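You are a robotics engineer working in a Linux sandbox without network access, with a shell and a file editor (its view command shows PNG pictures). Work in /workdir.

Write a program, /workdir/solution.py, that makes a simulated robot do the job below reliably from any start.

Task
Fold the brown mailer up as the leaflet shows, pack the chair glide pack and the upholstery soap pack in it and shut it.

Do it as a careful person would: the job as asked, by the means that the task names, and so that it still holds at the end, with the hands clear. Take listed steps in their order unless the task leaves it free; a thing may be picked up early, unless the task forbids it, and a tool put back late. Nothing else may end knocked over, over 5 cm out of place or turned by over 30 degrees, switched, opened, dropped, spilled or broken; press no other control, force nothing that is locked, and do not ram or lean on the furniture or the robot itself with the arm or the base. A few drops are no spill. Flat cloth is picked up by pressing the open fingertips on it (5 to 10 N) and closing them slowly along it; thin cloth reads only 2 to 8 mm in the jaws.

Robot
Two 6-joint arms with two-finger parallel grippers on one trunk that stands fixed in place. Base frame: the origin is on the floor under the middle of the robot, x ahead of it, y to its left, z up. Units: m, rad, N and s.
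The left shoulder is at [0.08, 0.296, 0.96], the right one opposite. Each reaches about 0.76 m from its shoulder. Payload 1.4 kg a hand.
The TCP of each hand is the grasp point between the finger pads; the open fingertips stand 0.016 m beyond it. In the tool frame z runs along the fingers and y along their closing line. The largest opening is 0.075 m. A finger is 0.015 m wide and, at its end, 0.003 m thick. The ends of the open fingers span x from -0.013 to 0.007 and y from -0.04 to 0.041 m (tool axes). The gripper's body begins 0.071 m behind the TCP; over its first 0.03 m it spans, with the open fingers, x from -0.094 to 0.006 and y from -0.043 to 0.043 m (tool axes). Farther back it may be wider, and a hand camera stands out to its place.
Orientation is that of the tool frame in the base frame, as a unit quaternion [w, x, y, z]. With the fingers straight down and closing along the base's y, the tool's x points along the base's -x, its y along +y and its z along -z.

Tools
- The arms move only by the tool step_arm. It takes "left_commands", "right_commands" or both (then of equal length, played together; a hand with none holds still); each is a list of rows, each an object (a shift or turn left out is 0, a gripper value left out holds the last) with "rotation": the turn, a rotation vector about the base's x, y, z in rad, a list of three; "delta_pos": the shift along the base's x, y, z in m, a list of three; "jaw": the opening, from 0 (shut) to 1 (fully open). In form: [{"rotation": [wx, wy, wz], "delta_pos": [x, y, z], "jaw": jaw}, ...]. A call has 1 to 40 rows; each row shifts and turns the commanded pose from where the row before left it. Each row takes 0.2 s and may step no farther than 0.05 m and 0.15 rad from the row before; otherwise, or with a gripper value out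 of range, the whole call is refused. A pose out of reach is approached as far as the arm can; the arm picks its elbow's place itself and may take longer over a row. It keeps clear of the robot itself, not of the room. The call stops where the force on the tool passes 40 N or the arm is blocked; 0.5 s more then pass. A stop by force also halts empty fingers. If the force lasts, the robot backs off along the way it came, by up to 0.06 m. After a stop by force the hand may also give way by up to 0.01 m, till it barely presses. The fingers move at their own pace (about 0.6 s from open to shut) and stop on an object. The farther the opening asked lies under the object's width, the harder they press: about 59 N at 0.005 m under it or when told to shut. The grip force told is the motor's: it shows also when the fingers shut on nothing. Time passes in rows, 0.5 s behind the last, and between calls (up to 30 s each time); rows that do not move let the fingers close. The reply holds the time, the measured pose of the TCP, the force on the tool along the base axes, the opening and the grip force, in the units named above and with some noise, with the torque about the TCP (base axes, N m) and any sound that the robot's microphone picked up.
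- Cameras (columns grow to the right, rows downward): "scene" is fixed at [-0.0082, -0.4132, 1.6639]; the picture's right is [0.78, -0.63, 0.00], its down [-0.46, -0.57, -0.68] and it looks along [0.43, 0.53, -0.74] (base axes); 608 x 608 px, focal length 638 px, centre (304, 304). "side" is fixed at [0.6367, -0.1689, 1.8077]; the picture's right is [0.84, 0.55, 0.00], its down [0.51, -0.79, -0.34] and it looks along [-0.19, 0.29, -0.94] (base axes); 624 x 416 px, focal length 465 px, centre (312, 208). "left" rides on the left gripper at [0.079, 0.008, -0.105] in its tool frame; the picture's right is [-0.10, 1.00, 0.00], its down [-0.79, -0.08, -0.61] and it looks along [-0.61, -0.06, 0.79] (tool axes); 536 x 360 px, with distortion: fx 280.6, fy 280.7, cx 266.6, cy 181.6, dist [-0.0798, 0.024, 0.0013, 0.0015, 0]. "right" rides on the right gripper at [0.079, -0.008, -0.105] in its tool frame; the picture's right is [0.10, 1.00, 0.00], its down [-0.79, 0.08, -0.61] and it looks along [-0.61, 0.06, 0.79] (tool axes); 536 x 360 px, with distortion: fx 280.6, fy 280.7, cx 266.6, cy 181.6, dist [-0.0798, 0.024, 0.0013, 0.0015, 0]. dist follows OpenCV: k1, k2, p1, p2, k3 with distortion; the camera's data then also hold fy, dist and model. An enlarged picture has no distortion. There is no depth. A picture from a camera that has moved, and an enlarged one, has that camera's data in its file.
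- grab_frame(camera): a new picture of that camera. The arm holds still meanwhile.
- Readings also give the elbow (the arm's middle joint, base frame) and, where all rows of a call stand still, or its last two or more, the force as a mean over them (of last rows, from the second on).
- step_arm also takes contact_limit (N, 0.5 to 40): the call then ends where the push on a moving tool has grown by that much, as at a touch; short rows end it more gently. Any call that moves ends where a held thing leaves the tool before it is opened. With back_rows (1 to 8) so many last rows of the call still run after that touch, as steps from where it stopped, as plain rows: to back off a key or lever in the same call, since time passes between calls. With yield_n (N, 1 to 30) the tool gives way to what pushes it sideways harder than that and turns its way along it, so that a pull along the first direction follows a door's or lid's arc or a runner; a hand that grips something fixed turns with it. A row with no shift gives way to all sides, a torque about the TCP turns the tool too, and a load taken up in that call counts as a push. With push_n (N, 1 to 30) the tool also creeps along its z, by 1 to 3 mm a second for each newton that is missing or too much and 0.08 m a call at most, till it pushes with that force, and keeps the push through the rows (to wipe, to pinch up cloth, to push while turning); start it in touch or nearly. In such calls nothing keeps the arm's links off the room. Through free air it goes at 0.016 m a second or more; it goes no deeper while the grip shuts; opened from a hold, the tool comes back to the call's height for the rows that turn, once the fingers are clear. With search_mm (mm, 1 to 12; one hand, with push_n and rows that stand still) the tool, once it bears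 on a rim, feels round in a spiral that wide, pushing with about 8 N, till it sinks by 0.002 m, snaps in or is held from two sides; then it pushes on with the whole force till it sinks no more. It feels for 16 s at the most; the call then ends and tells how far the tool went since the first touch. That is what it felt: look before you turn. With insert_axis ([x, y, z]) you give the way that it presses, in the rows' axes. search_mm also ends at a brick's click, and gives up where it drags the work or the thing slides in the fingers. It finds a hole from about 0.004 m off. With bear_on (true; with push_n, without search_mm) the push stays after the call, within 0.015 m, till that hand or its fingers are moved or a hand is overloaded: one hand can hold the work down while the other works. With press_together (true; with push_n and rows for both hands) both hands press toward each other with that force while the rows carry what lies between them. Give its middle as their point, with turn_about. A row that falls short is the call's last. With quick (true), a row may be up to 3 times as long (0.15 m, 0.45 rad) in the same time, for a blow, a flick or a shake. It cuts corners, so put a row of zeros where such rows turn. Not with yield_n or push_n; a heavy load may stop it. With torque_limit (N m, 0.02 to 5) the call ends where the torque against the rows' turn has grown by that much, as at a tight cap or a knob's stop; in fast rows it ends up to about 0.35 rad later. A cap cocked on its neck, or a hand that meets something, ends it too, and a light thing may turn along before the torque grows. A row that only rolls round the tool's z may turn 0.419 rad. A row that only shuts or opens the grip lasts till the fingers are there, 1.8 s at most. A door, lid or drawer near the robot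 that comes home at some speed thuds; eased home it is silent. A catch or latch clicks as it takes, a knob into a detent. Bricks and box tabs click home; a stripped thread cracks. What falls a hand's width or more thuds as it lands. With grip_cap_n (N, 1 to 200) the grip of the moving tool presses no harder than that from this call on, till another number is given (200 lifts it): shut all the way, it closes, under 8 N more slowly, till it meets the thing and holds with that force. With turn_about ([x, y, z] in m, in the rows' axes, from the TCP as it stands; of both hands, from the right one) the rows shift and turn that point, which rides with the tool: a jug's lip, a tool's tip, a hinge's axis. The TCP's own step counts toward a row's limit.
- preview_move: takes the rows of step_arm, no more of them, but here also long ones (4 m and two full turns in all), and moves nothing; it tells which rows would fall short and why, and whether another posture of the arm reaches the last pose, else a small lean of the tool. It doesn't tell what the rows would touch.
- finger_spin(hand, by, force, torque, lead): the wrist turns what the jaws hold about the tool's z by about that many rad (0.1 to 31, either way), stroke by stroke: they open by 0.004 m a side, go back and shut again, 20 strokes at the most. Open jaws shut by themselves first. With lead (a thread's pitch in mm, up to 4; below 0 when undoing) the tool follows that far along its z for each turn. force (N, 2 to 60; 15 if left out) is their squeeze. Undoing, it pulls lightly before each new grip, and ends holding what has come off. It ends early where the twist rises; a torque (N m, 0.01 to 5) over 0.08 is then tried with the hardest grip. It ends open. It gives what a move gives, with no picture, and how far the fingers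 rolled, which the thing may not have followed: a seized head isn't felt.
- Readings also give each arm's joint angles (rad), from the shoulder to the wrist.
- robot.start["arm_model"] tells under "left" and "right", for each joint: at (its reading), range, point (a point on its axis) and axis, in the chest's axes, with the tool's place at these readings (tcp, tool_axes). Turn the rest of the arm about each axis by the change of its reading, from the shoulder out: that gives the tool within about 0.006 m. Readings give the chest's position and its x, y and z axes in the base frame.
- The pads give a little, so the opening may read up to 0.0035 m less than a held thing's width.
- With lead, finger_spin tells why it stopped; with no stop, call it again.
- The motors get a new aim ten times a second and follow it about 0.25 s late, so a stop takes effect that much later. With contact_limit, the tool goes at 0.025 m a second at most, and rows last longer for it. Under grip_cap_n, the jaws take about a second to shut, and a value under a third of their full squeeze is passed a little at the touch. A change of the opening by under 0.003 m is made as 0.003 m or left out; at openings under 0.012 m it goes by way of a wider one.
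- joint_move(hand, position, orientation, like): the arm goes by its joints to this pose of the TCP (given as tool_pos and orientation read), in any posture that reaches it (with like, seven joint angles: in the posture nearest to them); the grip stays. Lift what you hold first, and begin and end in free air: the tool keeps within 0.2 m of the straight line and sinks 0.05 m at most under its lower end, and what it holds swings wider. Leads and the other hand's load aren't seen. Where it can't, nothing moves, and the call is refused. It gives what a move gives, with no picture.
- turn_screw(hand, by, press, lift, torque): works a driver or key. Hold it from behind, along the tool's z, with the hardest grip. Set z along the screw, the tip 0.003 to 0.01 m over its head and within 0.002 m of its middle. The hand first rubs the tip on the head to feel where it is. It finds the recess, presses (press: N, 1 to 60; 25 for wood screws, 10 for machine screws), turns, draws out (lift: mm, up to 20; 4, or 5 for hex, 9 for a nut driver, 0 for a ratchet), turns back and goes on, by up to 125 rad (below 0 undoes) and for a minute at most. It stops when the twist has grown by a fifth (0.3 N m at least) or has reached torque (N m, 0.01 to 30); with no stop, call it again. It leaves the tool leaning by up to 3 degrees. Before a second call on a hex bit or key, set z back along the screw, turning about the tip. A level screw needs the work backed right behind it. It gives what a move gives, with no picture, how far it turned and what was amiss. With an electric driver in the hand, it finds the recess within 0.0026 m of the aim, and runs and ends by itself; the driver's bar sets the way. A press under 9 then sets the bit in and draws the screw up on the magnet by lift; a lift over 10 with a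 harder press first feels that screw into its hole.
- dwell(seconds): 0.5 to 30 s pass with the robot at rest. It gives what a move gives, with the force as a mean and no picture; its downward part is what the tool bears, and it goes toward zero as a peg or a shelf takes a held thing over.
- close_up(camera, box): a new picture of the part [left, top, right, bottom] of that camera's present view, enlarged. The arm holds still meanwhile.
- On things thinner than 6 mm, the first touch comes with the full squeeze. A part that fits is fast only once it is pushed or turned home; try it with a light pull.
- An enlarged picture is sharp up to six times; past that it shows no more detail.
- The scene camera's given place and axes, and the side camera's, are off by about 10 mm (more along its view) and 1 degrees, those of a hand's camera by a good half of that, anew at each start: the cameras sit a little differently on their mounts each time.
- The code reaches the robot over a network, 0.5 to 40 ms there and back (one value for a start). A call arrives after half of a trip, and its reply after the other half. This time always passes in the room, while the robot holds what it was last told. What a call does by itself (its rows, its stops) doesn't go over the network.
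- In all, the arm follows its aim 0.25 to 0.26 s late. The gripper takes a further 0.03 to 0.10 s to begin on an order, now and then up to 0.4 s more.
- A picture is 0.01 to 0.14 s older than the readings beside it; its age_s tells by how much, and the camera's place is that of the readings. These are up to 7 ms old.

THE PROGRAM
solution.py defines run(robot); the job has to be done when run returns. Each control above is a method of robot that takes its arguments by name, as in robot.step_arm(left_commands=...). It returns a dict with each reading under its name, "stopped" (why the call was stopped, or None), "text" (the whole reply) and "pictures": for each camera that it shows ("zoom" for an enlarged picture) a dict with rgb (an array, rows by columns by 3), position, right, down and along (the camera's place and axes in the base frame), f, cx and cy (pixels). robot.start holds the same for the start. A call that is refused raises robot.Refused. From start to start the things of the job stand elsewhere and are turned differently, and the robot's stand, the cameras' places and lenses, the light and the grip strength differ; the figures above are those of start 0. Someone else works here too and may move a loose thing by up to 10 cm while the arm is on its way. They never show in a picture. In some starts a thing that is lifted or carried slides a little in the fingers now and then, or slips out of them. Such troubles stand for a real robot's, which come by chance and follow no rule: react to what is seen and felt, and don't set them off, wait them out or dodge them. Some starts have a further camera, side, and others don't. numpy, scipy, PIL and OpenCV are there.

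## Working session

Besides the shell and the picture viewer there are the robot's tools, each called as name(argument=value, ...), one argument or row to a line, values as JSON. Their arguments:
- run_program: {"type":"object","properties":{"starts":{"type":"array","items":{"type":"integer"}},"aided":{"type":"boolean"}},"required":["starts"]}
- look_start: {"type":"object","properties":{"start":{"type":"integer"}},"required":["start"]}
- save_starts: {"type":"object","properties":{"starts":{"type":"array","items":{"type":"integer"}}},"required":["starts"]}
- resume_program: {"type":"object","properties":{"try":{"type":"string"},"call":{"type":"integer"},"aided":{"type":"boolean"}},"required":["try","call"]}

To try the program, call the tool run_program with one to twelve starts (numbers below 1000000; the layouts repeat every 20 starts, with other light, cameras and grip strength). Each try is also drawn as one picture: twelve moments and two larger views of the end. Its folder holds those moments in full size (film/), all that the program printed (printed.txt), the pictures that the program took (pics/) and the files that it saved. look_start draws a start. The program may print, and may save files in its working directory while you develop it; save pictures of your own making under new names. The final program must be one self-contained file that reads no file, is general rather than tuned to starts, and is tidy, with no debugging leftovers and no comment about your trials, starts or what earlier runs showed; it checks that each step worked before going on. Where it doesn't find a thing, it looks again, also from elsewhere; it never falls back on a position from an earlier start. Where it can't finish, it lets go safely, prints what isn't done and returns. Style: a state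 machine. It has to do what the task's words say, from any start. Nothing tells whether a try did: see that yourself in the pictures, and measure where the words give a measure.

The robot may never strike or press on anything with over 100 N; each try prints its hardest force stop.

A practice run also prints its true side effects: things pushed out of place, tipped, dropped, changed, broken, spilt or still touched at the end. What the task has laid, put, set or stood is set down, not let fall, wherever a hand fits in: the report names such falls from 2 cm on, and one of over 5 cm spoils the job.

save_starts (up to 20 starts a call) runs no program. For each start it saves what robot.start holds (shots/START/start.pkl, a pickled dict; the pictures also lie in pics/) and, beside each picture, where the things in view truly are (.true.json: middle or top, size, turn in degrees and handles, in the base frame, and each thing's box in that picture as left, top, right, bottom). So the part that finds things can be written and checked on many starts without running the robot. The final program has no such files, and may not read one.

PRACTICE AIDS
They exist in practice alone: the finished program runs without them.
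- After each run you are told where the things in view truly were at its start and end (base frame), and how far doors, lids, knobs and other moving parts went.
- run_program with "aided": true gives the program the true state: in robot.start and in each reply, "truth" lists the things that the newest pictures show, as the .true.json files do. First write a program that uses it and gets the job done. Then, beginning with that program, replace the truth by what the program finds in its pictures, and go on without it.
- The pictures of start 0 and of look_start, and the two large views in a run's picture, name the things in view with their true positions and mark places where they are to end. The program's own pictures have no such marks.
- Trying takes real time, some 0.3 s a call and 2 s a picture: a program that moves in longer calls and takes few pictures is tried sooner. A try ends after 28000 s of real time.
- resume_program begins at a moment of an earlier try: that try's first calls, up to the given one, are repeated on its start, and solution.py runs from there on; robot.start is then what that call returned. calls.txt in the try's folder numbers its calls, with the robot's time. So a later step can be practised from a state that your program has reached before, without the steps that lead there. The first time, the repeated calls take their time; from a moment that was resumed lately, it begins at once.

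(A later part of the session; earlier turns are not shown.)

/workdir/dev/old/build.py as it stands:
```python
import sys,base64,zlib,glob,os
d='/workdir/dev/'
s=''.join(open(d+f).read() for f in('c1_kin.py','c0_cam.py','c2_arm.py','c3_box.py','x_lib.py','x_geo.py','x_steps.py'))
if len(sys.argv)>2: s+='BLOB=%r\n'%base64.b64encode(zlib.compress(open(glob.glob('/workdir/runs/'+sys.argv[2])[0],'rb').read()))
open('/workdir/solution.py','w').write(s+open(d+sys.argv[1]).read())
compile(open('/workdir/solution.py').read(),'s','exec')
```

```bash
cd /workdir/dev; cat c6_hands.py; sed -n 1,330p c7_job.py
```

```text
# ------------------------------------------------------------ hands and eyes

TABLE_GUESS = 0.74
CHEST_FRONT = 0.18
WORK_X = 0.425
FULL_GRIP = 200


def room_at(arm, tip, tool):
    """How much room a pose leaves to the joints' ends and to the robot's chest, in metres."""
    camera = tip + tool @ vec(0.08, 0, -0.12)
    return min(0.3 * joint_margin(arm.joints_for(tip, tool)), camera[0] - 0.02 - CHEST_FRONT)


def easiest(arm, options, poses):
    """The first option whose poses all leave enough room, or else the one that leaves most."""
    return max(options, key=lambda option: min(0.036, *(room_at(arm, *pose) for pose in poses(option))))


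def leaning_home(arm, tip, lean):
    """Tool axes that lean toward the arm's own shoulder."""
    away = tip - arm_root(arm.hand)
    return rot_z(np.arctan2(away[1], away[0])) @ rot_y(-rad(lean)) @ DOWN


def calibrate(arms, sightings, blank):
    """Fit the arms' errors and the blank's pose to the sightings of it; give the blank and the misfit."""
    def placed(values):
        return Mailer(values[:3], rot_z(values[3]))

    def misfit(values, only=None):
        errors = {s: values[4 + 36 * n:40 + 36 * n] for n, s in enumerate(arms)}
        misses = []
        for s, q, way, gravity, seen_axes, seen_place in sightings:
            if only not in (None, s):
                misses.append(np.full(6, np.nan))
                continue
            axes, place = arms[s].camera_at(q, way, errors[s], gravity)
            twist = turn_of(rot_z(values[3]) @ seen_axes @ axes.T)
            shift = values[:3] + rot_z(values[3]) @ seen_place - place + np.cross(twist, 0.15 * axes[:, 2])
            misses.append(np.r_[shift / 0.0005, twist / 0.002])
        return np.concatenate(misses + [(errors[s] - ERROR_MEAN) / ERROR_SPREAD for s in arms])

    values = np.concatenate([blank.centre, [blank.yaw]] + [arm.errors for arm in arms.values()])
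    owners = [None] * 4 + [s for s in arms for _ in range(36)]
    for _ in range(2):
        miss = misfit(values)
        slopes = [misfit(values + 1e-6 * step, owner) - miss for step, owner in zip(np.eye(len(values)), owners)]
        values = values - np.linalg.lstsq(np.nan_to_num(slopes).T / 1e-6, miss, rcond=None)[0]
    for n, arm in enumerate(arms.values()):
        arm.errors = values[4 + 36 * n:40 + 36 * n]
    return placed(values), np.sqrt(np.mean(misfit(values)[:-72] ** 2))


class Hands:
    """Moving, holding and looking: what all the steps of the job are made of."""

    def __init__(self, robot):
        self.robot = robot
        self.arms = {s: Arm(NAME[s], robot.start) for s in (LEFT, RIGHT)}
        self.box, self.mat = None, None
        self.holding = {}
        self.heard = ""

    # Moving

    def path(self, s):
        return Path(self.arms[s])

    def go(self, *paths, **options):
        reply = play(self.robot, self.arms.values(), *paths, **options)
        self.heard += str(reply.get("heard", ""))

    def fly(self, *paths, **options):
        """Move through free air, which also shows how the arms trail their commands."""
        before = [path.arm.q for path in paths]
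        self.go(*(path.wait(2) for path in paths), **options)
        for path, q in zip(paths, before):
            path.arm.settle(q)

    def come_to(self, s, tip, tool, opening, distance):
        """Bring a hand to that distance short of a pose; give the path that goes on to it."""
        self.fly(self.path(s).grip(opening).swing(tip - distance * tool[:, 2], tool), grip_cap_n=FULL_GRIP)
        return self.path(s).line(tip, speed=0.07).wait(1)

    def rest(self, *sides):
        """Take these hands up beside the mailer, from where their cameras see it."""
        paths = []
        for s in sides:
            tip = self.box.at(s * 195, -20, 135)
            tip[0] = max(tip[0], 0.33)
            tool = easiest(self.arms[s], [self.box.hand(s * 25, pitch) for pitch in (0, 10, 20, 30)],
                           lambda tool: [(tip, tool)])
            path = self.path(s)
            if np.linalg.norm(path.tip - tip) > 0.025 or np.linalg.norm(turn_of(path.tool @ tool.T)) > 0.25:
                paths.append(path.swing(tip, tool).grip(0, 2))
        if paths:
            self.fly(*paths)

    def backed_out(self, path, height):
        """Add a way back along the fingers, till the tips are that high over the table."""
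        rise = self.box.centre[2] + height - path.tip[2]
        return path.line(path.tip - path.tool[:, 2] * np.clip(rise / -path.tool[2, 2], 0.02, 0.16), speed=0.1)

    # Holding the mailer

    def press(self, s, u, v):
        """Press the mailer's floor onto the mat with the shut fingertips."""
        tip = self.box.at(u, v, 3)
        tool = easiest(self.arms[s], [self.box.hand(s * roll, pitch) for roll in (20, 35) for pitch in (0, 10, 20, 30)],
                       lambda tool: [(tip, tool), (tip - 0.1 * tool[:, 2], tool)])
        self.go(self.come_to(s, tip, tool, 0, 0.1).line(force=-12 * EZ, rows=2).wait(1))
        self.holding[s] = "floor"

    def pinch(self, s, tip, tool, opening, distance, what, thinnest=0.001, thickest=0.005):
        """Take card between the fingers and check that it is there."""
        self.go(self.come_to(s, tip, tool, opening, distance).grip(0, 6))
        self.holding[s] = what
        if not thinnest < self.arms[s].width < thickest:
            raise Unfinished(f"the {NAME[s]} hand missed the {what}")

    def let_go(self, s):
        """Take a hand off what it holds, and back to its rest."""
        what = self.holding.pop(s, None)
        if what:
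            path = self.path(s).line(force=np.zeros(3), rows=2).wait(1)
            if what == "wall's top":
                path.line(path.tip + 0.02 * EZ)
            elif what != "floor":
                self.go(path)
                path = self.path(s).grip(32, 4)
            self.go(self.backed_out(path, 0.105), may_lose=True)
        self.rest(s)

    # Looking

    def view(self, camera):
        picture = self.robot.grab_frame(camera=camera)["pictures"][camera]
        solids = [part for arm in self.arms.values() for part in arm.solids(arm.hand != camera)]
        for arm in self.arms.values():
            if arm.hand == camera:
                return View(picture, arm.camera_at(arm.measured, arm.way), solids)
        return View(picture, camera_pose(picture), solids)

    def look(self, moved=(), fixed=()):
        """See where the mailer stands and how it is bent; moved: the creases that may have changed much."""
        self.rest(*(s for s in self.arms if s not in self.holding))
        views = [self.view(NAME[s]) for s in self.arms]
        self.box = self.measure(views, moved, fixed)

    def measure(self, views, moved, fixed):
        box = fit_mailer(self.box, views, moved, fixed)
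        if box is None:
            raise Unfinished("the mailer was not seen where it should be")
        return box

    def standby(self, s):
        """The pose in which a hand is out of the other's way and overlooks the table."""
        return vec(0.3, 0.46 if s == LEFT else -0.27, 0.97), rot_z(s * 0.8) @ rot_y(-0.3) @ DOWN

    def viewpoints(self, s, count):
        """Poses that show the flat blank to a hand's camera and differ as much as they can."""
        arm, random, found = self.arms[s], np.random.default_rng(count), []
        for _ in range(20000):
            lean, heading = random.uniform(0, 0.85), random.uniform(-np.pi, np.pi)
            tool = turn(lean * vec(np.cos(heading), np.sin(heading), 0)) @ rot_z(random.uniform(-2.2, 2.7)) @ DOWN
            eye, gaze = tool @ vec(0.08, 0, -0.12), tool @ vec(-0.3, 0, 0.95)
            target = self.box.at(random.uniform(-70, 70), random.uniform(-20, 100), 0)
            tip = target + gaze * (random.uniform(0.06, 0.15) + eye[2]) / min(gaze[2], -0.1) - eye
            spots = np.array([tip, tip + eye, tip - tool @ (WRIST_TO_TCP + TIP)])
            clear = (spots[:, 0].min() > 0.235 and spots[1, 2] > target[2] + 0.1 and gaze[2] < -0.6
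                     and np.all(spots[:, :2].max(0) < self.mat[:2] + (0.1, 0.19)))
            q = inverse(arm.hand, tip - tool @ TIP, tool) if clear else None
            if joint_margin(q) > 0.15:
                found.append((q, tip, tool))
                if len(found) == 150:
                    break
        if not found:
            raise Unfinished(f"the {NAME[s]} hand cannot look at the mailer")
        joints = np.array([pose[0] for pose in found]) * (1, 1, 1, 1, 1, 0.6)
        chosen = [np.abs(joints - joints.mean(0)).sum(1).argmin()]
        while len(chosen) < count:
            chosen.append(np.min([np.linalg.norm(joints - joints[k], axis=1) for k in chosen], 0).argmax())
        tour = [chosen.pop(0)]
        while chosen:
            tour.append(chosen.pop(np.abs(joints[chosen] - joints[tour[-1]]).max(1).argmin()))
        return [found[k][1:] for k in tour]

    def sight_blank(self, count):
        """Calibrate both arms on the flat blank, with that many views each, and find it and the mat."""
        sightings, views = [], []
        for s, arm in self.arms.items():
            for tip, tool in self.viewpoints(s, count):
                self.fly(self.path(s).grip(0).travel(tip, tool).wait(2))
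                view = self.view(arm.hand)
                seen = blank_in_view(self.box, view)
                if seen is not None:
                    view.axes, view.place = seen.axes.T @ view.axes, seen.local(view.place) / 1000
                    sightings.append((s, arm.measured, arm.way, gravity_torques(arm.hand, arm.measured),
                                      view.axes, view.place))
                    views.append(view)
                    self.box, misfit = calibrate(self.arms, sightings, self.box)
            self.fly(self.path(s).travel(*self.standby(s)))
            if sum(sighting[0] == s for sighting in sightings) < 0.6 * count or misfit > 2.5:
                raise Unfinished("the views of the blank do not agree")
        for view in views:
            view.axes, view.place = self.box.axes @ view.axes, self.box.at(*view.place * 1000)
        self.mat = find_mat(views, self.box)


# ------------------------------------------------------------------ the job

FRONT_END, BACK_END = -1, 1
END = {FRONT_END: "front", BACK_END: "back"}

# The outline of the shut fingers, in millimetres from their tip.
SHUT_FINGERS = np.vstack([np.linspace(a, b, 12) * (1, s, 1) for s in (1, -1) for a, b in (
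    ((7, 2, 0), (9, 8, -29)), ((-6, 2, 0), (-34, 8, -29)), ((9, 8, -29), (10, 22, -70)),
    ((-34, 8, -29), (-83, 22, -70)))])


def touching(box, name, u, v, tool, gap=0.0):
    """Where the shut fingertips are when the fingers just touch a panel's outer face, and the way into it."""
    axes = box.frame(name)[0]
    points = SHUT_FINGERS @ (axes.T @ tool).T + (u, v, 0)
    outline = PANELS[name][3].astype(np.float32)
    over = [cv2.pointPolygonTest(outline, (point[0], point[1]), False) >= 0 for point in points]
    return box.on(name, u, v, -points[over, 2].max() - gap), axes[:, 2]


def outer_pad(box, s, u, z, roll, pitch, opening):
    """The pose in which the end of the outer finger's pad is at (u, z), across a side wall."""
    return box.at(s * (u - opening / 2 * cos(roll)), 0, z + opening / 2 * sin(roll)), box.hand(s * roll, pitch)


def tipped(box, tilt, lift):
    """The mailer with its floor tilted, standing on its front wall's edge, which rises by the angle lift."""
    axes = box.axes @ rot_x(rad(tilt))
    crease = box.at(0, -119 + 62.5 * cos(lift), 62.5 * sin(lift))
    return Mailer(crease + 0.0565 * axes[:, 1], axes, box.angles)


def carried(pose, before, after):
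    """Where a hand must be that held the mailer in this pose before it was moved."""
    change = after.axes @ before.axes.T
    return after.centre + change @ (pose[0] - before.centre), change @ pose[1]


class Job(Hands):
    """The steps of the job, each with its own motions."""

    def __init__(self, robot):
        super().__init__(robot)
        self.calibrated = False
        self.locked = set()
        self.packs = [Pack("chair glide pack", (0.085, 0.05, 0.019), "red"),
                      Pack("upholstery soap pack", (0.075, 0.045, 0.018), "purple")]

    def check(self, *moved):
        """Look at the mailer; the creases that the locked side walls hold need no measuring."""
        self.look(moved, [name for name in CREASES for s in self.locked
                          if name in END.values() or name.startswith(NAME[s]) and "wing" not in name])

    def expect(self, angles):
        self.box = self.box.bent(angles)

    def site(self, x, beside):
        """The mailer, square to the robot, at that distance and that far left of the mat's middle."""
        return Mailer(vec(x, self.mat[1] + beside, self.box.centre[2]), rot_z(-HALF_PI), self.box.angles)

    def flat_site(self):
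        return self.site(min(WORK_X, self.mat[0] - 0.085), -0.015)

    # Finding the blank and laying it ready

    def find(self):
        self.box, views = None, []
        for swivel in (0, 0.5, -0.5):
            poses = {s: self.standby(s) for s in self.arms}
            self.fly(*(self.path(s).grip(0).travel(tip, rot_z(s * swivel) @ tool) for s, (tip, tool) in poses.items()))
            views += [self.view(camera) for camera in ("left", "right", "scene")]
            blank, share = find_blank(views, TABLE_GUESS)
            if share > 0.7:
                self.box, self.mat = blank, find_mat(views, blank)
                try:
                    return self.sight_blank(3)
                except Unfinished:
                    self.box = None
                    raise
        raise Unfinished("the mailer was not found")

    def centred(self):
        goal = self.flat_site()
        return np.linalg.norm(goal.centre - self.box.centre) < 0.018 and abs(wrap(goal.yaw - self.box.yaw)) < 0.07

    def centre(self):
        """Slide the flat blank to the middle of the mat under the fingertips of both hands."""
        start, goal = self.box, self.flat_site()

        def pose(s, choice, box, height=3):
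            (u, v), lean = choice
            tip = box.at(s * u, v, height)
            return tip, leaning_home(self.arms[s], start.toward(goal, 0.5).at(s * u, v, 0), lean)

        choices = [(spot, lean) for lean in (0, 12, 24, 36) for spot in ((122, 0), (114, 86), (114, -86), (104, 185))]
        chosen = {s: easiest(arm, choices, lambda choice: [pose(s, choice, box, height) for box in (start, goal)
                                                           for height in (3, 60)]) for s, arm in self.arms.items()}
        self.fly(*(self.path(s).grip(0).travel(*pose(s, chosen[s], start, 60)) for s in chosen))
        paths = {s: self.path(s).line(*pose(s, chosen[s], start), rows=5).line(force=-6 * EZ, rows=3) for s in chosen}
        for s, path in paths.items():
            way = pose(s, chosen[s], goal)[0] - path.tip
            path.line(force=-6 * EZ + 2.2 * way / max(np.linalg.norm(way), 0.01), rows=2)
            for f in parts(14):
                path.line(*pose(s, chosen[s], start.toward(goal, f)), rows=1)
            path.wait(3).line(force=-6 * EZ, rows=1).line(force=np.zeros(3), rows=2)
            path.line(*pose(s, chosen[s], goal, 60), rows=4)
        self.box = goal
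        self.go(*paths.values())
        self.look(fixed=CREASES)

    def calibrate_fully(self):
        self.fly(*(self.path(s).travel(*self.standby(s)) for s in self.arms))
        self.sight_blank(8)
        self.calibrated = True
        self.rest(LEFT, RIGHT)

    # Folding

    def raise_flap(self, s):
        """Lift the edge of an inner wall off the mat and crease it, so that it can be taken hold of."""
        box = self.box
        self.press(-s, -s * 30, 10)

        def pad(u, z):
            return outer_pad(box, s, u, z, 7, pitch, 45)

        def push(inward, down=0.0):
            return box.way(-s * inward, 0, -down)

        def arc(angle, below=0.0):
            return pad(160 + 63 * cos(angle), 63 * sin(angle) - below)

        pitch = easiest(self.arms[s], (0, 10, 20, 30), lambda pitch: [
            outer_pad(box, s, u, z, 7, pitch, 45) for u, z in ((229, 0), (135, 40), (200, 100))])
        self.fly(self.path(s).grip(45).swing(*pad(229, 70)))
        path = self.path(s).line(*pad(229, 8)).wait(1)
        for top in (40, 55) if box.flap(s) < 12 else ():
            path.line(*pad(228, 0), force=push(0, 2.5), rows=4).line(*pad(223, 0), force=push(4.5, 2), rows=5).wait(2)
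            for angle in sweep(0, top, 5):
                path.line(*arc(angle), force=push(4.5 * cos(angle / 2), 4.5 * sin(angle / 2)), rows=1)
            self.go(path.wait(5))
            path = self.path(s).line(*arc(top / 2), force=push(1), rows=3).line(*pad(230, 22), force=push(0), rows=3)
            path.line(*pad(229, 8), rows=2)
        path.line(*pad(228, 1))
        for angle in np.linspace(20, 100, 15):
            path.line(*arc(angle, 20), force=push(2 * (angle < 60)), rows=1)
        self.go(path.line(*pad(136, 36), force=push(1.5)).wait(8))
        self.go(self.backed_out(self.path(s).line(*pad(165, 42), force=push(0)).line(*pad(207, 36)), 0.1))
        self.expect({NAME[s] + " top": 55 - box.angles[NAME[s] + " inner"]})
        self.let_go(-s)
        self.check(NAME[s] + " top")

    def fold_front_and_back(self):
        """Carry the blank tilted by its left flap, crease the front wall, and swing the back wall over."""
        start, site = self.box, self.site(WORK_X, -0.075)
        flap = start.flap(LEFT) + 2
        self.pinch(LEFT, start.at(-157 - 36 * cos(flap), 15, 1.5 + 36 * sin(flap)), start.hand(flap - 88, -8),
                   38, 0.07, "flap")
        grasp = self.arms[LEFT].tip(planned=True)

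        def tilt(path, box, angle, lift):
            return path.line(*carried(grasp, start, tipped(box, angle, lift)), rows=1)

        def behind_lid(floor, angle, back, v):
            """The pose of the right hand's shut fingers behind the lid."""
            steep = angle + back
            rise, swing = np.interp(steep, (100, 150), (28, 42)), np.interp(steep, (55, 155), (15, 20))
            roll = np.interp(steep, (55, 155), (20, 70))
            tool = site.axes @ tool_axes(vec(-cos(rise) * cos(swing), cos(rise) * sin(swing), -sin(rise)),
                                         vec(0, -cos(roll), -sin(roll)))
            return floor.bent({"back": back}).on("lid", 52, v, np.interp(steep, (55, 120, 155), (-14, -7, -3))), tool

        def swing_back(first, last):
            path = self.path(RIGHT)
            for back in sweep(first, last, 14):
                path.line(*behind_lid(site, 0, back, np.interp(back, (90, 140), (205, 165))), rows=1)
            return path

        left = self.path(LEFT)
        for f in parts(12):
            tilt(left, start.toward(site, f), 30 * f, 30 * f)
        self.box = site
        self.go(left.wait(1))

        pin, tool = site.at(20, -85, 3), site.hand(15, 8, 90)
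        self.go(self.come_to(RIGHT, pin - 0.025 * tool[:, 2], tool, 0, 0.055))
        left = self.path(LEFT)
        for f in parts(6):
            tilt(left, site, 30 + 10 * f, 30 - 30 * f)
        self.go(left, self.path(RIGHT).line(pin, rows=6).line(force=-8 * EZ, rows=3).wait(1))
        left = self.path(LEFT)
        for angle in sweep(40, 55, 8):
            tilt(left, site, angle, 0)
        self.go(left.wait(2))
        self.robot.dwell(seconds=15)
        left = self.path(LEFT)
        for f in parts(5):
            tilt(left, site, 55 - f, 28 * f)
        self.go(left, self.backed_out(self.path(RIGHT).wait(2).line(force=np.zeros(3), rows=2), 0.11).wait(1))

        self.go(self.come_to(RIGHT, *behind_lid(tipped(site, 54, 28), 54, -9, 250), 0, 0.1))
        left, right = self.path(LEFT), self.path(RIGHT)
        for f in parts(16):
            angle, lift = 54 * (1 - f), 28 * max(0, 1 - 2 * f)
            tilt(left, site, angle, lift)
            right.line(*behind_lid(tipped(site, angle, lift), angle, 99 * f - 9, 250 - 45 * f), rows=1)
        self.go(left.wait(2), right.wait(2))
        self.go(swing_back(90, 157).wait(2))
        self.robot.dwell(seconds=25)
        right = swing_back(157, 80)
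        self.go(right.line(right.tip - 0.09 * right.tool[:, 2]))
        self.expect({"front": 29, "back": 81})
        self.rest(RIGHT)
        self.let_go(LEFT)
        self.check("front", "back")

    def hold_front(self, s):
        """Stand the front wall upright with this hand, slide the mailer to where the other works, and hold it."""
        if self.holding.get(s) == "front wall":
            return
        if self.holding:
            self.let_go(-s)
            self.check()

        def pose(box, angle, off=0.0):
            box = box.bent({"front": angle})
            return (box.on("front", s * 50, -84.5, THICK / 2 - off),
                    box.frame("front")[0] @ rot_x(HALF_PI) @ box.axes.T @ box.hand(s * 29, 0, s * 90))

        box, resting = self.box, self.box.angles["front"]
        angle = max(resting, min(resting + 30, 62))
        self.pinch(s, *pose(box, angle, 28 * np.tan(rad(angle - resting))), 41, 0.055, "front wall")
        path = self.path(s).line(*pose(box, angle), rows=3).line(force=-6 * EZ * (angle < 80), rows=2)
        for step in sweep(angle, 91, 6):
            path.line(*pose(box, step))
        self.box = self.site(WORK_X, -0.075 if s == RIGHT else np.clip(0.2 - self.mat[1], -0.07, -0.005))
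        path.line(force=np.zeros(3), rows=2).line(*pose(self.box, 91), speed=0.04).wait(2)
        self.go(path.line(force=-10 * EZ, rows=2).wait(2))
        self.expect({"front": 90})
        self.check()

    def push_over(self, s, name, pose, first, last, force):
        """Push a panel round with the shut fingers, hold it there till its crease has set, and let it come back."""
        def at(angle, gap=0.0):
            tool, u, v = pose(angle)
            tip, inward = touching(self.box.bent(self.bend(name, angle)), name, u, v, tool, gap)
            return tip, tool, inward

        tip, tool, _ = at(first - 4, 8)
        path = self.come_to(s, tip, tool, 0, 0.075)
        for angle in sweep(first, last, int((last - first) / 7)):
            tip, tool, inward = at(angle)
            path.line(tip, tool, force=force(angle) * inward)
        self.go(path.wait(2))
        self.robot.dwell(seconds=15)
        path, free = self.path(s), 0.65 * (last - 12) - 5
        for angle in sweep(last, free + 3, 5):
            tip, tool, inward = at(angle)
            path.line(tip, tool, force=force(last) * inward * max(0, angle - free - 15) / 60)
        self.go(self.backed_out(path.line(at(free, 6)[0]), max(0.11, path.tip[2] - self.box.centre[2] + 0.03)))

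    @staticmethod
    def bend(name, angle):
        """The creases' angles when this panel stands at that angle; an inner wall turns with the wall's top."""
        if name.endswith("inner"):
            return {name.replace("inner", "top"): 0.93 * angle, name: 0.07 * angle}
        return {name: angle}

    def fold_ear(self, s, end):
        self.hold_front(-s)
        name, box = f"{NAME[s]} {END[end]} ear", self.box

        def pose(angle):
            if end == BACK_END:
                tool = box.hand(s * np.interp(angle, (0, 35, 50, 65, 160), (42, 37, 28, 21, 24)),
                                np.interp(angle, (0, 20, 50, 65, 160), (7, 20, 36, 42, 45)))
            else:
                tool = box.hand(s * 15, np.interp(angle, (0, 70, 150), (21, 18, 12)))
            return tool, s * np.interp(angle, (0, 60), (130.3, 126.3)), end * 90.5

        first = max(0, box.angles[name] - 5)
        self.push_over(s, name, pose, first, 160, lambda angle: 1.5 * min(1, (angle - first) / 20))
        self.expect({name: 92})
        self.check(name)

    def fold_flap(self, s):
        self.hold_front(-s)
        name, box, first = NAME[s] + " inner", self.box, self.box.flap(s)

        def pose(angle):
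            return box.hand(s * np.interp(angle, (50, 100, 160), (30, 10, 8)), 25), s * 205, 0

        self.push_over(s, name, pose, first, 168, lambda angle: 3 * min(1, (angle - first) / 70))
        self.expect(self.bend(name, 100))
        self.check(NAME[s] + " top")

    def straighten_back(self, s):
        """Nudge the lid forward till the back wall stands upright."""
        self.hold_front(-s)
        box, tool = self.box, self.box.hand(s * 55, 22, s * 70)

        def behind(angle, gap):
            return box.bent({"back": angle}).on("lid", s * 64, 238, -gap)

        self.fly(self.path(s).swing(box.at(s * 160, 0, 200), tool))
        path = self.come_to(s, behind(box.angles["back"], 20), tool, 0, 0.05)
        for angle in np.linspace(box.angles["back"], 98, 6):
            path.line(behind(angle, 12))
        path.wait(5).line(behind(76, 16))
        self.go(path.line(path.tip - 0.06 * tool[:, 2]))
        self.expect({"back": 83})
        self.check("back")

    def roll_side(self, s):
        """Raise a side wall over its ears, roll the inner wall down inside, and squeeze till the tabs lock."""
        self.hold_front(-s)
        box, holder = self.box, self.arms[-s]

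        def pad(u, z, roll, opening):
            return outer_pad(box, s, u, z, roll, 28, opening)

        under = self.come_to(s, *pad(152, 4, 45, 75), 75, 0.09)
        held, force = holder.tip(planned=True), holder.force
        tipping = self.path(-s).line(force=0.3 * force, rows=2)
        self.go(tipping.swivel(box.at(-s * 93, 0, 0), box.way(0, -s * rad(4), 0), 3).wait(2))
        self.go(under)
        path = self.path(s).wait(2)
        for angle in sweep(15, 90, 13):
            out, reach = np.interp(angle, (15, 45), (13, 2.5)), np.interp(angle, (15, 45, 90), (57, 50, 48))
            path.line(*pad(93.3 + reach * cos(angle) + out * sin(angle), 1.5 + reach * sin(angle) - out * cos(angle),
```

```bash
cd /workdir/dev; sed -n 330,640p c7_job.py; cat d_dev.py build.py dry.py
```

```text
            path.line(*pad(93.3 + reach * cos(angle) + out * sin(angle), 1.5 + reach * sin(angle) - out * cos(angle),
                           45, 75), force=2 * box.way(-s * sin(angle), 0, cos(angle)))
        self.go(path.wait(2), self.path(-s).line(*held, force=force, rows=4), may_lose=True)
        path = self.path(s)
        for roll, opening in ((37, 70), (29, 64), (21, 58), (14, 54), (9, 50)):
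            path.grip(opening).line(*pad(95.5, 50, roll, opening))
        path.wait(3)
        for z, opening, roll, down in ((50, 50, 7, 3), (42, 49, 6, 5), (34, 48, 5, 6), (26, 46, 4, 7),
                                       (17, 44, 3, 8), (8, 42, 2, 8)):
            path.grip(opening).line(*pad(95.5, z - opening * sin(roll), roll, opening),
                                    force=box.way(-s * 1.5, 0, -down), rows=2)
        self.go(path.wait(3), may_lose=True)
        self.heard = ""
        self.go(self.path(s).line(force=-2 * EZ, rows=2).grip(27).line(*pad(95.5, 8, 1, 27), rows=3).wait(1),
                may_lose=True)
        self.go(self.path(s).grip(0).line(*pad(95.5, 8, 1, 10), force=np.zeros(3), rows=2).wait(6), may_lose=True)
        squeezed = self.arms[s].width
        self.go(self.path(s).wait(8), grip_cap_n=5, may_lose=True)
        self.go(self.path(s).wait(20), grip_cap_n=1, may_lose=True)
        self.go(self.path(s).grip(26, 5))
        self.go(self.backed_out(self.path(s), 0.12), grip_cap_n=FULL_GRIP)
        side = NAME[s]
        self.expect({side + " outer": 89.6, side + " top": 84, side + " inner": 95.5, side + " front ear": 90,
                     side + " back ear": 90, "front": 90, "back": 89.5})
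        if "click" in self.heard and squeezed < 0.012:
            self.locked.add(s)
            self.check()
        else:
            self.check(side + " outer", side + " inner", side + " top", "back")

    # Packing

    def make_room(self):
        """Slide the folded mailer back within easy reach of the right hand, and let go of it."""
        if self.holding.get(LEFT) == "front wall":
            goal = self.site(WORK_X, -0.08)
            pose = carried(self.arms[LEFT].tip(planned=True), self.box, goal)
            self.box = goal
            self.go(self.path(LEFT).line(force=np.zeros(3), rows=2).line(*pose, speed=0.04).wait(2))
        if self.holding:
            for s in list(self.holding):
                self.let_go(s)
            self.check()

    def find_pack(self, pack):
        """Look for a pack on the table beside the mat, from one place after the other."""
        height, arm = self.box.centre[2], self.arms[RIGHT]

        def outside(point):
            return np.any(np.abs(self.box.local(point)[:2]) > (95, 60)) and point[1] < self.mat[1] + 0.245

        for x, beside, heading in ((-0.06, -0.36, 0), (-0.06, -0.46, 0.2), (-0.08, -0.3, -0.6), (-0.12, -0.3, 0.6)):
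            tip = vec(np.clip(self.mat[0] + x, 0.33, 0.47), self.mat[1] + beside, height + 0.19)
            tool = easiest(arm, [rot_z(heading) @ rot_y(-rad(lean)) @ DOWN for lean in (10, 20, 30)],
                           lambda tool: [(tip, tool)])
            self.fly(self.path(RIGHT).grip(75).travel(tip, tool).wait(1))
            if pack.locate([self.view("right")], height, outside):
                return
        self.rest(RIGHT)
        if not pack.locate([self.view(camera) for camera in ("left", "scene")], height, outside):
            raise Unfinished(f"the {pack.name} was not found")

    def grasp_for(self, pack):
        """The pose in which the hand best takes a pack by its long sides, and how far it leans along the pack."""
        best = np.inf, None
        for lean in (32, 27, 36, 22, 39, 42, 45):
            for across in (0, 5, -5, 10, -10, 15, -15):
                for half_turn in (0, np.pi):
                    tool = pack.axes @ rot_z(half_turn) @ rot_x(rad(across)) @ rot_y(-rad(lean)) @ DOWN
                    tip = pack.centre + EZ * (0.033 * sin(abs(across)) - 0.0025) + 0.005 * tool[:, 2] * (1, 1, 0)
                    room = min(room_at(self.arms[RIGHT], tip + height * EZ, tool) for height in (0, 0.05))
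                    camera = self.box.local(tip + tool @ vec(0.09, 0, -0.13))
                    cost = abs(lean - 32) + 2 * max(0, lean - 35) + 1.5 * abs(across) + 330 * max(0, 0.036 - room)
                    cost += 100 * (abs(camera[0]) < 175 and abs(camera[1]) < 100)
                    if room > 0.008 and cost < best[0]:
                        best = cost, (tip, tool, lean)
        if best[1] is None:
            raise Unfinished(f"the {pack.name} is out of reach")
        return best[1]

    def pick(self, pack):
        """Take a pack up; give the lean of the hand that holds it."""
        arm, height = self.arms[RIGHT], self.box.centre[2]
        self.find_pack(pack)
        for _ in range(3):
            tip, tool, lean = self.grasp_for(pack)
            self.fly(self.path(RIGHT).grip(75).travel(tip + 0.055 * EZ, tool))
            expected = pack.centre
            if not pack.locate([self.view("right")], height, lambda point: np.linalg.norm(point - expected) < 0.15):
                raise Unfinished(f"the {pack.name} is no longer where it was seen")
            if np.linalg.norm(pack.centre - expected) < 0.02:
                break
        tip, tool, lean = self.grasp_for(pack)
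        if np.linalg.norm(turn_of(tool @ arm.tip(planned=True)[1].T)) > 0.3:
            self.fly(self.path(RIGHT).travel(tip + 0.055 * EZ, tool))
        self.go(self.path(RIGHT).line(tip + 0.025 * EZ, tool).line(tip, speed=0.04).wait(2))
        self.go(self.path(RIGHT).grip(0, 7), grip_cap_n=30)
        self.holding[RIGHT] = "pack"
        if abs(arm.width + 0.001 - pack.size[1]) > 0.005:
            raise Unfinished(f"the {pack.name} was missed")
        self.go(self.path(RIGHT).line(tip + 0.055 * EZ))
        return lean

    def stow(self, pack, u, roll):
        """Set a pack down on the mailer's floor."""
        self.make_room()
        lean, box = self.pick(pack), self.box
        pitch = np.clip(lean, 29, 36 - roll / 4)
        tool, z = box.hand(roll, pitch), 6 + 40 * sin(abs(lean - pitch)) + 25 * sin(roll)
        self.go(self.path(RIGHT).travel(box.at(225, -8, z + 85), tool).line(box.at(u, 0, z + 80), speed=0.1).wait(2))
        path = self.path(RIGHT).line(box.at(u, 4, z + 15)).line(box.at(u, 4, z + 1), speed=0.03)
        self.go(path.line(force=-1.5 * EZ, rows=2).wait(1).line(force=np.zeros(3), rows=1).line(path.tip + 0.001 * EZ))
        self.go(self.path(RIGHT).grip(1000 * pack.size[1] + 9, 5))
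        del self.holding[RIGHT]
        self.fly(self.path(RIGHT).line(box.at(u, -6, 100), speed=0.08).line(box.at(195, -20, 135), speed=0.12))
        self.check()
        pack.packed = self.lies_inside(pack)

    def lies_inside(self, pack):
        """Look into the mailer from the front; tell whether the pack is on its floor."""
        box = self.box
        self.fly(self.path(LEFT).grip(75).swing(box.at(0, 15, 190), box.hand(-12, 12)))
        view = self.view("left")
        self.rest(LEFT)
        return any(np.all(np.abs(box.local(point)[:2]) < (75, 50)) for point in pack.guesses([view], box.centre[2]))

    # Shutting

    def hold_side(self, s):
        if self.holding.get(s) == "side wall":
            return
        if self.holding:
            self.let_go(-s)
            self.check()
        self.pinch(s, self.box.at(s * 89.8, -17, 43), self.box.hand(s * 2, 40), 38, 0.08, "side wall", 0.006, 0.013)
        self.go(self.path(s).line(force=-10 * EZ, rows=3).wait(1))
        self.check()

    def fold_tuck(self):
        self.hold_side(LEFT)
        start = self.box

        def pose(tuck, lid):
            box = start.bent({"tuck": tuck, "lid": lid})
            return (box.on("tuck", 48, 259.5),
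                    box.frame("tuck")[0] @ tool_axes(-vec(sin(65), cos(65), 0), vec(cos(65), -sin(65), 0)))

        tuck, lid = start.angles["tuck"], start.angles["lid"]
        self.pinch(RIGHT, *pose(tuck, lid), 52, 0.07, "tuck flap")
        path = self.path(RIGHT)
        for f in parts(12):
            path.line(*pose(tuck + f * (105 - tuck), lid + f * (-25 - lid)))
        self.go(path.wait(2))
        self.robot.dwell(seconds=15)
        path = self.path(RIGHT)
        for f in parts(6):
            path.line(*pose(105 - 45 * f, 25 * f - 25))
        self.go(path.wait(1).grip(38, 4).line(path.tip - 0.07 * path.tool[:, 2]), may_lose=True)
        del self.holding[RIGHT]
        self.expect({"tuck": 58, "lid": 0})
        self.check("tuck")

    def fold_wing(self, s):
        self.hold_side(-s)
        name, box = NAME[s] + " wing", self.box

        def pose(angle):
            tool = box.hand(s * np.interp(angle, (0, 160), (46, 55)), np.interp(angle, (0, 90, 160), (10, 35, 50)))
            return tool, s * 121, 182

        first = box.angles[name] - 4
        self.push_over(s, name, pose, first, 162, lambda angle: 2.3 * min(1, (angle - first) / 20))
        self.expect({name: 88})
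        self.check(name)

    def shut(self):
        """Straddle lid and tuck flap with one hand, bring the flap in behind the front wall, and press the lid home."""
        if self.holding:
            for s in list(self.holding):
                self.let_go(s)
            self.check()
        box, arm = self.box, self.arms[LEFT]
        top, tool = box.at(90.5, 0, 66), box.hand(45, 15)
        path = self.come_to(RIGHT, top + 0.015 * EZ, tool, 0, 0.05)
        self.go(path.line(top, rows=4).line(force=-14 * EZ, rows=3).wait(1))
        self.holding[RIGHT] = "wall's top"

        def tool_at(pitch):
            return box.axes @ rot_x(rad(pitch)) @ box.axes.T @ box.hand(-22, 0, -90)

        def straddle(lid, tuck, down, pitch, slack):
            bent, across = box.bent({"lid": lid, "tuck": tuck}), box.way(0, cos(pitch), sin(pitch))
            front, normal = bent.on("tuck", 0, 229.5 + down, 0), bent.frame("lid")[0][:, 2]
            opening = np.clip(1000 * (bent.on("lid", 0, 0, 0) - front) @ normal / (across @ normal) + slack, 10, 72)
            return front + across * opening / 2000, tool_at(pitch), opening

        def on_lid(lid, along, opening, pitch):
            rear = box.bent({"lid": lid}).on("lid", 0, 119.4 + along, 0)
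            return rear - box.way(0, cos(pitch), sin(pitch)) * opening / 2000, tool_at(pitch), opening

        def follow(offset, tip, tool, opening, back, down):
            """Go on to a pose; give the offset that makes up for how far the hand was pushed off it."""
            self.go(self.path(LEFT).grip(opening).line(tip + offset, tool, force=box.way(0, back, -down), rows=3)
                    .wait(1), may_lose=True)
            return np.clip(offset + 0.6 * (tip - arm.tip()[0]), -0.025, 0.025)

        # Each stage: lid, tuck flap, the front finger's place on it, pitch, slack in the jaws, push back and down.
        stages = np.array([(box.angles["lid"], box.angles["tuck"], 40, 6, 20, 0, 0), (15, 76, 40, 6, 20, 0, 1.5),
                           (30, 90, 40, 5, 13, 0.5, 2.5), (42, 104, 40, 4, 1, 1, 4.5), (51, 114, 40, 4, -1, 0, 5),
                           (59, 117, 40, 9, -1, -1.2, 5), (69, 112, 36, 17, -1, -2.5, 3.5)])
        tip, tool, opening = straddle(*stages[0, :5])
        above = tip + 0.023 * EZ
        self.fly(self.path(LEFT).grip(opening).swing(above + box.way(-0.1, 0, 0), tool).line(above))
        offset = np.zeros(3)
        for before, after in zip(stages, stages[1:]):
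            for stage in before + np.outer(parts(3), after - before):
                offset = follow(offset, *straddle(*stage[:5]), *stage[5:])
        offset *= 0.5
        for stage in ((71, 52, 62, 14), (73, 56, 68, 10), (76, 60, 72, 6), (81, 64, 72, 5), (86, 64, 72, 5),
                      (90, 64, 72, 5)):
            offset = follow(offset, *on_lid(*stage), -2 * (stage[0] < 80), 4)
        self.go(self.path(LEFT).line(force=-5 * EZ, rows=2).wait(3))
        self.robot.dwell(seconds=20)
        path = self.path(LEFT).line(force=np.zeros(3), rows=2)
        self.go(path.line(path.tip + 0.09 * EZ), may_lose=True)
        self.expect({"lid": 90, "tuck": 89, "left wing": 89, "right wing": 89})
        self.let_go(RIGHT)
        self.check("lid")

    # Getting clear

    def withdraw(self):
        """Let go of everything and take both hands up."""
        for s, arm in self.arms.items():
            path = self.path(s).line(force=np.zeros(3), rows=2)
            if self.holding.pop(s, None) == "pack":
                path.line(vec(*path.tip[:2], self.box.centre[2] + 0.008))
            self.go(path.wait(1), may_lose=True)
            self.go(self.backed_out(self.path(s).grip(1000 * arm.width + 20, 4), 0.12), may_lose=True)


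class State:
    """A state of the job: what is done in it, when it is over, and the state to go back to if it fails."""

    def __init__(self, name, act, is_over, back_to=None, tries=3):
        self.name, self.act, self.is_over = name, act, is_over
        self.back_to, self.tries = back_to or name, tries


def make_states(job):
    def bent(name, least):
        return lambda: job.box.angles[name] >= least

    def flap_bent(s, least):
        return lambda: job.box.flap(s) >= least

    states = [State("find the mailer", job.find, lambda: job.box is not None),
              State("lay it ready", job.centre, job.centred, tries=4),
              State("calibrate", job.calibrate_fully, lambda: job.calibrated and job.centred(), "lay it ready")]
    states += [State(f"raise the {NAME[s]} flap", partial(job.raise_flap, s), flap_bent(s, 42), tries=4)
               for s in (RIGHT, LEFT)]
    states += [State("fold the front and back walls", job.fold_front_and_back, bent("back", 55))]
    for s in (LEFT, RIGHT):
        side = NAME[s]
        states += [State(f"fold the {side} {END[end]} ear", partial(job.fold_ear, s, end),
                         bent(f"{side} {END[end]} ear", 80)) for end in (BACK_END, FRONT_END)]
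        states += [State(f"fold the {side} flap", partial(job.fold_flap, s), flap_bent(s, 88)),
                   State(f"stand the back wall up for the {side} wall", partial(job.straighten_back, s),
                         bent("back", 79)),
                   State(f"lock the {side} wall", partial(job.roll_side, s), lambda s=s: s in job.locked,
                         f"fold the {side} back ear")]
    states += [State(f"pack the {pack.name}", partial(job.stow, pack, u, roll), lambda pack=pack: pack.packed, tries=5)
               for pack, u, roll in zip(job.packs, (-37, 27), (12, 0))]
    states += [State("fold the tuck flap", job.fold_tuck, bent("tuck", 45))]
    states += [State(f"fold the {NAME[s]} wing", partial(job.fold_wing, s), bent(NAME[s] + " wing", 83))
               for s in (RIGHT, LEFT)]
    return states + [State("shut the lid", job.shut, bent("lid", 84), "fold the tuck flap")]


def work(job, states, index=0):
    """Go through the states; give the number of the one that could not be done, or None."""
    names = [state.name for state in states]
    while index < len(states):
        state = states[index]
        if state.is_over():
            index += 1
            continue
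        if not state.tries:
            return index
        state.tries -= 1
        job.enter(state, index)
        try:
            state.act()
        except (Unfinished, job.robot.Refused) as trouble:
            print(f"{state.name}: {trouble}")
            job.recover()
        if not state.is_over():
            index = names.index(state.back_to)
    return None


# ---- development wrapper
import pickle,base64,zlib,time,traceback
np.set_printoptions(precision=3,suppress=True,linewidth=200)
nums=lambda v:'('+','.join(f'{a:.0f}' for a in v)+')'
TRUE={n:'brown mailer '+{'front':'front wall','back':'back wall','tuck':'tuck flap'}.get(n,n.replace('outer','outer wall').replace('inner','inner wall').replace(' top',' wall top').replace('wing','lid wing')) for n in CREASES}
SH={n:''.join(w[0] for w in n.split()) if ' ' in n else n[0].upper() for n in CREASES}
class Spy:
    def __init__(s,robot): s.r=robot;s.Refused=robot.Refused;s.start=robot.start;s.calls=0;s.job=None;s.time=0
    def __getattr__(s,n):
        def f(**k):
            r=getattr(s.r,n)(**k);s.calls+=1;s.time=r.get('time_s',s.time)
            if s.job is not None:
                for t in r.get('truth',[]): s.job.T[t['name']]=t;s.job.fresh[t['name']]=s.calls
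                if n=='grab_frame': s.job.pics.append(r['pictures'][k['camera']])
            if r.get('heard'): print('  heard',r['heard'])
            for key in r:
                if 'out of reach' in key: print('  !',key[:5],r[key][:90])
            if r.get('stopped'): print('  stop',r['stopped'][:90])
            return r
        return f
def felt(a):
    pts,ax,p,T=chain(a.hand,a.measured);J=np.cross(ax,p+T@TIP-pts);w=1/(LAG_SCATTER*STIFFNESS)
    return a.force+np.linalg.lstsq(J*w[:,None],STIFFNESS*(a.q-a.measured)*w,rcond=None)[0]
class Halt(BaseException): pass
class Dev(Job):
    G=None;n=0;state=''
    def __init__(s,robot): super().__init__(robot);s.T={};s.fresh={};s.pics=[]
    def enter(s,state,index):
        if index>=STOP: raise Halt
        s.state=state.name;r=s.robot;s.pics=[];d={k:v for k,v in s.__dict__.items() if k!='robot'};d['index']=index;d['calls']=r.calls+1
        d['arms']={k:a.__dict__ for k,a in s.arms.items()};d['packs']=[p.__dict__ for p in s.packs];d['box']=s.box and s.box.__dict__
        if not DRY and r.calls>getattr(s,'calls0',0): r.dwell(seconds=.5);pickle.dump(d,open(f'{r.calls}.state','wb'))
        print(f'[{index}] {state.name} call {r.calls} t{r.time:.0f}')
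    def truth(s,since):
        "true box in my frame, and the angles seen lately"
        if s.G is None or s.fresh.get('brown mailer',-1)<since: return None,{}
        m=s.T['brown mailer'];R,t=s.G;A={n:s.T[k]['now'] for n,k in TRUE.items() if s.fresh.get(k,-1)>=since}
        return Mailer(vec(*(R@vec(*m['centre'])+t)[:2],s.box.centre[2]),R@rot_z(rad(m['yaw']))),A
    def sight_blank(s,count):
        cal=calibrate;log=[]
        def spy(*a): o=cal(*a);log.append(o[1]);return o
        globals()['calibrate']=spy
        try: super().sight_blank(count)
        finally: globals()['calibrate']=cal;print('  cal',len(log),np.round(log[-1:],2))
        if 'brown mailer' in s.T:
            m=s.T['brown mailer'];R=rot_z(s.box.yaw-rad(m['yaw']));s.G=R,s.box.centre-R@vec(*m['centre'][:2],.74)
            print('  gauge',nums((s.box.centre-vec(*m['centre'][:2],.74))*1e3),round(np.degrees(wrap(s.box.yaw-rad(m['yaw']))),1),'mat',s.mat)
    def view(s,camera):
        v=super().view(camera);v.raw=(s.pics[-1],(v.axes,v.place),[p for a in s.arms.values() for p in a.solids(a.hand!=camera)])
        if s.state.startswith('pack'): s.keep(dict(raw=[v.raw],box=s.box.__dict__,T=s.T,G=s.G,state=s.state),'pk')
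        return v
    def keep(s,d,kind):
        if not DRY: s.n+=1;open(f'{s.n:03d}.{kind}','wb').write(zlib.compress(pickle.dumps(d),1))
    def measure(s,views,moved,fixed):
        since=s.robot.calls-1;exp=s.box
        if CHEAT and 'side' in s.cams: s.robot.grab_frame(camera='side')
        true,A=s.truth(since);s.keep(dict(raw=[v.raw for v in views],box=exp.__dict__,moved=moved,fixed=fixed,true=true and true.__dict__,A=A,state=s.state,holding=dict(s.holding)),'look')
        got=fit_mailer(exp,views,moved,fixed);o=f'  look{s.n} '
        dev=lambda a,b:nums(b.local(a.centre)[:2])+f'y{np.degrees(wrap(a.yaw-b.yaw)):.1f}'
        if got is None: o+='LOST '
        else: o+='%d/%d '%edge_support(got,views)+'moved'+dev(got,exp)+' '+' '.join(f'{SH[n]}={got.angles[n]:.0f}' for n in CREASES if n in moved or abs(got.angles[n]-exp.angles[n])>4)
        if true is not None:
            g=got or exp;o+=' | err'+dev(g,true)+(f" tilt{s.T['brown mailer']['tilt']}" if s.T['brown mailer']['tilt'] else '')+' '+' '.join(f'{SH[n]}:{a:.0f}' for n,a in A.items() if n in moved or abs(a-g.angles[n])>5)
            if CHEAT:
                if got is None or np.linalg.norm(g.centre-true.centre)>.004 or abs(wrap(g.yaw-true.yaw))>.035: g=true.bent(g.angles);o+=' CHEAT'
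                got=g.bent({n:a for n,a in A.items() if n not in fixed})
        print(o)
        if got is None: raise Unfinished('the mailer was not seen where it should be')
        return got
    def pinch(s,side,*a,**k):
        try: super().pinch(side,*a,**k)
        finally: r=s.arms[side];print('  pinch',round(r.width*1e3,1),nums(s.box.local(r.tip()[0])-s.box.local(a[0])))
    def go(s,*paths,**k):
        super().go(*paths,**k)
        if LOUD and any(w in s.state for w in LOUD):
            _,A=s.truth(-1);old=s.__dict__.setdefault('old',{});o=[f'{SH[n]}={a:.0f}' for n,a in A.items() if abs(a-old.get(n,0))>=2];old.update({n:a for n,a in A.items() if abs(a-old.get(n,0))>=2})
            print('   ',*[f"{p.arm.hand[0]}{nums(s.box.local(p.arm.tip()[0]))} d{nums(s.box.axes.T@(p.arm.tip()[0]-p.tip)*1e3)} f{nums(s.box.axes.T@felt(p.arm))} w{p.arm.width*1e3:.0f}" for p in paths],*o)
    def recover(s):
        if not RECOVER:
            if 'side' in s.cams: s.robot.grab_frame(camera='side')
            raise Halt
        super().recover()
def run(robot):
    spy=Spy(robot);index=0
    if BLOB:
        d=pickle.loads(zlib.decompress(base64.b64decode(BLOB)));job=Dev.__new__(Dev);index=d.pop('index');spy.calls=job.calls0=d.pop('calls');job.__dict__.update(d);job.robot=spy
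        def mk(c,v): o=c.__new__(c);o.__dict__.update(v);return o
        job.arms={k:mk(Arm,v) for k,v in d['arms'].items()};job.packs=[mk(Pack,v) for v in d['packs']];job.box=d['box'] and mk(Mailer,d['box'])
    else: job=Dev(spy);job.cams=list(robot.start['pictures']);job.T={t['name']:t for t in robot.start.get('truth',[])}
    spy.job=job;t0=time.time()
    try: print('RESULT',work(job,make_states(job),index))
    except Halt: print('HALT')
    except Exception: print(traceback.format_exc()[-900:])
    print(f'calls {spy.calls} t{spy.time:.0f} real {time.time()-t0:.0f}')
import sys,base64,zlib,glob,os
"build.py final | build.py [state=glob] [CHEAT=1] [STOP=n] [LOUD=a,b] [RECOVER=1]"
d='/workdir/dev/'
s=''.join(open(d+f).read() for f in('c1_kin.py','c0_cam.py','c2_arm.py','c3_box.py','c4_see.py','c5_pack.py','c6_hands.py','c7_job.py'))
if sys.argv[1:]==['final']: s=open(d+'c_head.py').read()+s+open(d+'c8_run.py').read()
else:
    o=dict(a.split('=') for a in sys.argv[1:]);s+=open(d+'d_dev.py').read()
    blob=base64.b64encode(zlib.compress(open(glob.glob('/workdir/runs/'+o['state'])[0],'rb').read())) if 'state' in o else None
    s+=f"DRY=False;CHEAT={o.get('CHEAT',0)};STOP={o.get('STOP',99)};RECOVER={o.get('RECOVER',0)};LOUD={[w for w in o.get('LOUD','').split(',') if w]}\nBLOB={blob!r}\n"
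open('/workdir/solution.py','w').write(s);compile(s,'s','exec')
import sys,pickle,os,traceback,numpy as np
exec(compile(open('/workdir/solution.py').read(),'solution.py','exec'));DRY=True
src=open('/workdir/dev/old/x_geo.py').read();FING=FINGER;exec(src[:src.index('def panel_dist')].replace("_box(.06,.1,.024,-.095,-.135)","_box(.063,.097,.018,-.092,-.128)"))
LAY=pickle.load(open('/workdir/dev/layouts.pkl','rb'))
def panel_dist(box,P,name):
    A,t=box.frame(name);Q=(P-t)@A*1e3;a=PANELS[name][3];Q=Q[np.abs(Q[:,2])<30]
    if not len(Q): return 99
    d=np.roll(a,-1,0)-a;w=Q[:,None,:2]-a;s=np.clip((w*d).sum(2)/(d*d).sum(1),0,1);e=np.linalg.norm(w-s[...,None]*d,axis=2).min(1)
    cr=((a[:,1]>Q[:,None,1])!=((a+d)[:,1]>Q[:,None,1]))&(w[...,0]<d[:,0]*w[...,1]/(d[:,1]+1e-12));e[cr.sum(1)%2==1]=0
    return np.hypot(e,np.maximum(np.abs(Q[:,2]-1.5)-1.5,0)).min()
def clearance(job,st,moving,free):
    H={h:hand_pts(job.arms[h],*st[h]) for h in st};o={};D=job.true_mat-[.534,.146,.74]
    l,r=H[LEFT],H[RIGHT];A=np.vstack(l[:2])[::2];B=np.vstack(r[:2])[::2];tb=cKDTree(B);q=lambda t,P:t.query(P,distance_upper_bound=.11)[0].min()
    o['hands']=1e3*min(q(tb,A),q(cKDTree(r[1]),l[1])-.015,q(tb,l[2])-.04,q(cKDTree(r[2]),A)-.04,q(cKDTree(r[2]),l[2])-.08)
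    for s in moving:
        f,b,k,shaft=H[s];h=NAME[s][0];P=np.vstack([f,b]);qq=st[s][0]
        o[h+':table']=1e3*(b[:,2].min()-.74);o[h+':J%d'%(1+np.minimum(np.minimum(qq-Q_LOW,Q_HIGH-qq),[9,9,(qq[2]-.4)/2,9,9,9]).argmin())]=300*joint_margin(qq)
        o[h+':plate']=1e3*np.hypot(np.maximum(P[:,0]-.17,0),np.maximum(np.abs(P[:,2]-.87)-.02,0)).min()
        cyl=lambda P:np.hypot(np.maximum(np.linalg.norm((P-D)[:,:2]-[.55,.455],axis=1)-.034,0),np.maximum(P[:,2]-.923,0)).min()
        o[h+':roller']=1e3*min(cyl(P),cyl(k)-.04);Q=P-D
        o[h+':tray']=1e3*np.linalg.norm(np.maximum(np.abs(Q-[.435,-.235,.752])-[.108,.108,.013],0),axis=1).min()+8
        Z=Q[(Q[:,1]>-.05)&(Q[:,2]<1.02)];o[h+':leaflet']=1e3*(((Z-[.75,0,.74])@[-.87,0,.5]).min(initial=1))
        for p in job.packs:
            t=job.lay['packs'][p.name]
            if not p.packed and not job.state.startswith('pack'): o[h+':pack']=min(o.get(h+':pack',99),8+1e3*np.linalg.norm(np.maximum(np.abs((P-t['centre'])@rot_z(rad(t['yaw'])))-p.size/2,0),axis=1).min())
        if free and job.box is not None and job.holding.get(LEFT)!='flap':
            for n in PANELS: o[h+'~'+n]=panel_dist(job.box,P,n)+6
    return o
class Mock:
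    class Refused(Exception): pass
    def __init__(s,n): s.start=pickle.load(open(f'/workdir/shots/{n}/start.pkl','rb'));s.t=0
    def __getattr__(s,n):
        def f(**k):
            s.t+=.5+.2*len(k.get('left_commands',k.get('right_commands',[])))+k.get('seconds',0);r={'stopped':None,'heard':'click'}
            for a in s.job.arms.values():
                q=a.q;h=a.hand;r[h+'_joint angles']=[q[0],q[1],0,*q[2:]];r[h+'_gripper_width']=max(a.jaw*.075,s.job.w);r[h+'_tool_pos']=[0,0,0];r[h+'_orientation']=[1,0,0,0]
            return r
        return f
class Dry(Job):
    w=.002;free=False
    def enter(s,state,i):
        if i>=LAST: raise Halt
        s.state=state.name;s.i=i;s.w=.002
    def find(s):
        s.fly(*(s.path(h).grip(0).travel(*s.standby(h)) for h in s.arms));s.box=Mailer(s.lay['C'],rot_z(rad(s.lay['yaw'])));s.mat=s.true_mat;s.sight_blank(3)
    def sight_blank(s,n):
        for h in s.arms:
            for p in s.viewpoints(h,n): s.fly(s.path(h).travel(*p))
            s.fly(s.path(h).travel(*s.standby(h)))
    def view(s,c): return None
    def measure(s,v,moved,fixed): return s.box.bent({'back':66}) if 'left back ear' in moved else s.box
    def pinch(s,h,*a): s.w=.008 if 'side wall' in a else .002;super().pinch(h,*a)
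    def pick(s,p):
        t=s.lay['packs'][p.name];s.w=p.size[1]
        def loc(*a): p.centre,p.axes=vec(*t['centre']),rot_z(rad(t['yaw']));return True
        p.locate=loc;p.guesses=lambda *a:[s.box.centre];l=super().pick(p);s.W.setdefault(s.i,{})['lean']=-l;return l
    def fly(s,*p,**k): s.free=True;super().fly(*p,**k);s.free=False
    def go(s,*paths,**k):
        st={h:(a.q,a.jaw) for h,a in s.arms.items()};n=max(len(p.rows) for p in paths);side={a:h for h,a in s.arms.items()};W=s.W.setdefault(s.i,{})
        for j in list(range(1,n,3))+[n-1] if s.i>=FIRST else():
            for p in paths:
                if p.rows: st[side[p.arm]]=p.rows[min(j,len(p.rows)-1)][:2]
            for key,v in clearance(s,st,[side[p.arm] for p in paths],s.free).items(): W[key]=min(W.get(key,1e9),v)
        super().go(*paths,**k)
    def recover(s): traceback.print_exc(limit=-3);raise Halt
FIRST,LAST=int(sys.argv[1]),int(sys.argv[2])
for n in map(int,sys.argv[3:]):
    m=Mock(n);job=Dry(m);m.job=job;job.lay=LAY[n];job.W={};job.true_mat=job.lay['mat']
    try: work(job,make_states(job))
    except Halt: pass
    print(n,job.true_mat[:2],round(m.t),'s',' '.join(f'[{i}] '+' '.join(f'{k}={v:.0f}' for k,v in W.items() if v<12) for i,W in job.W.items() if min(W.values(),default=99)<12),flush=True)
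```

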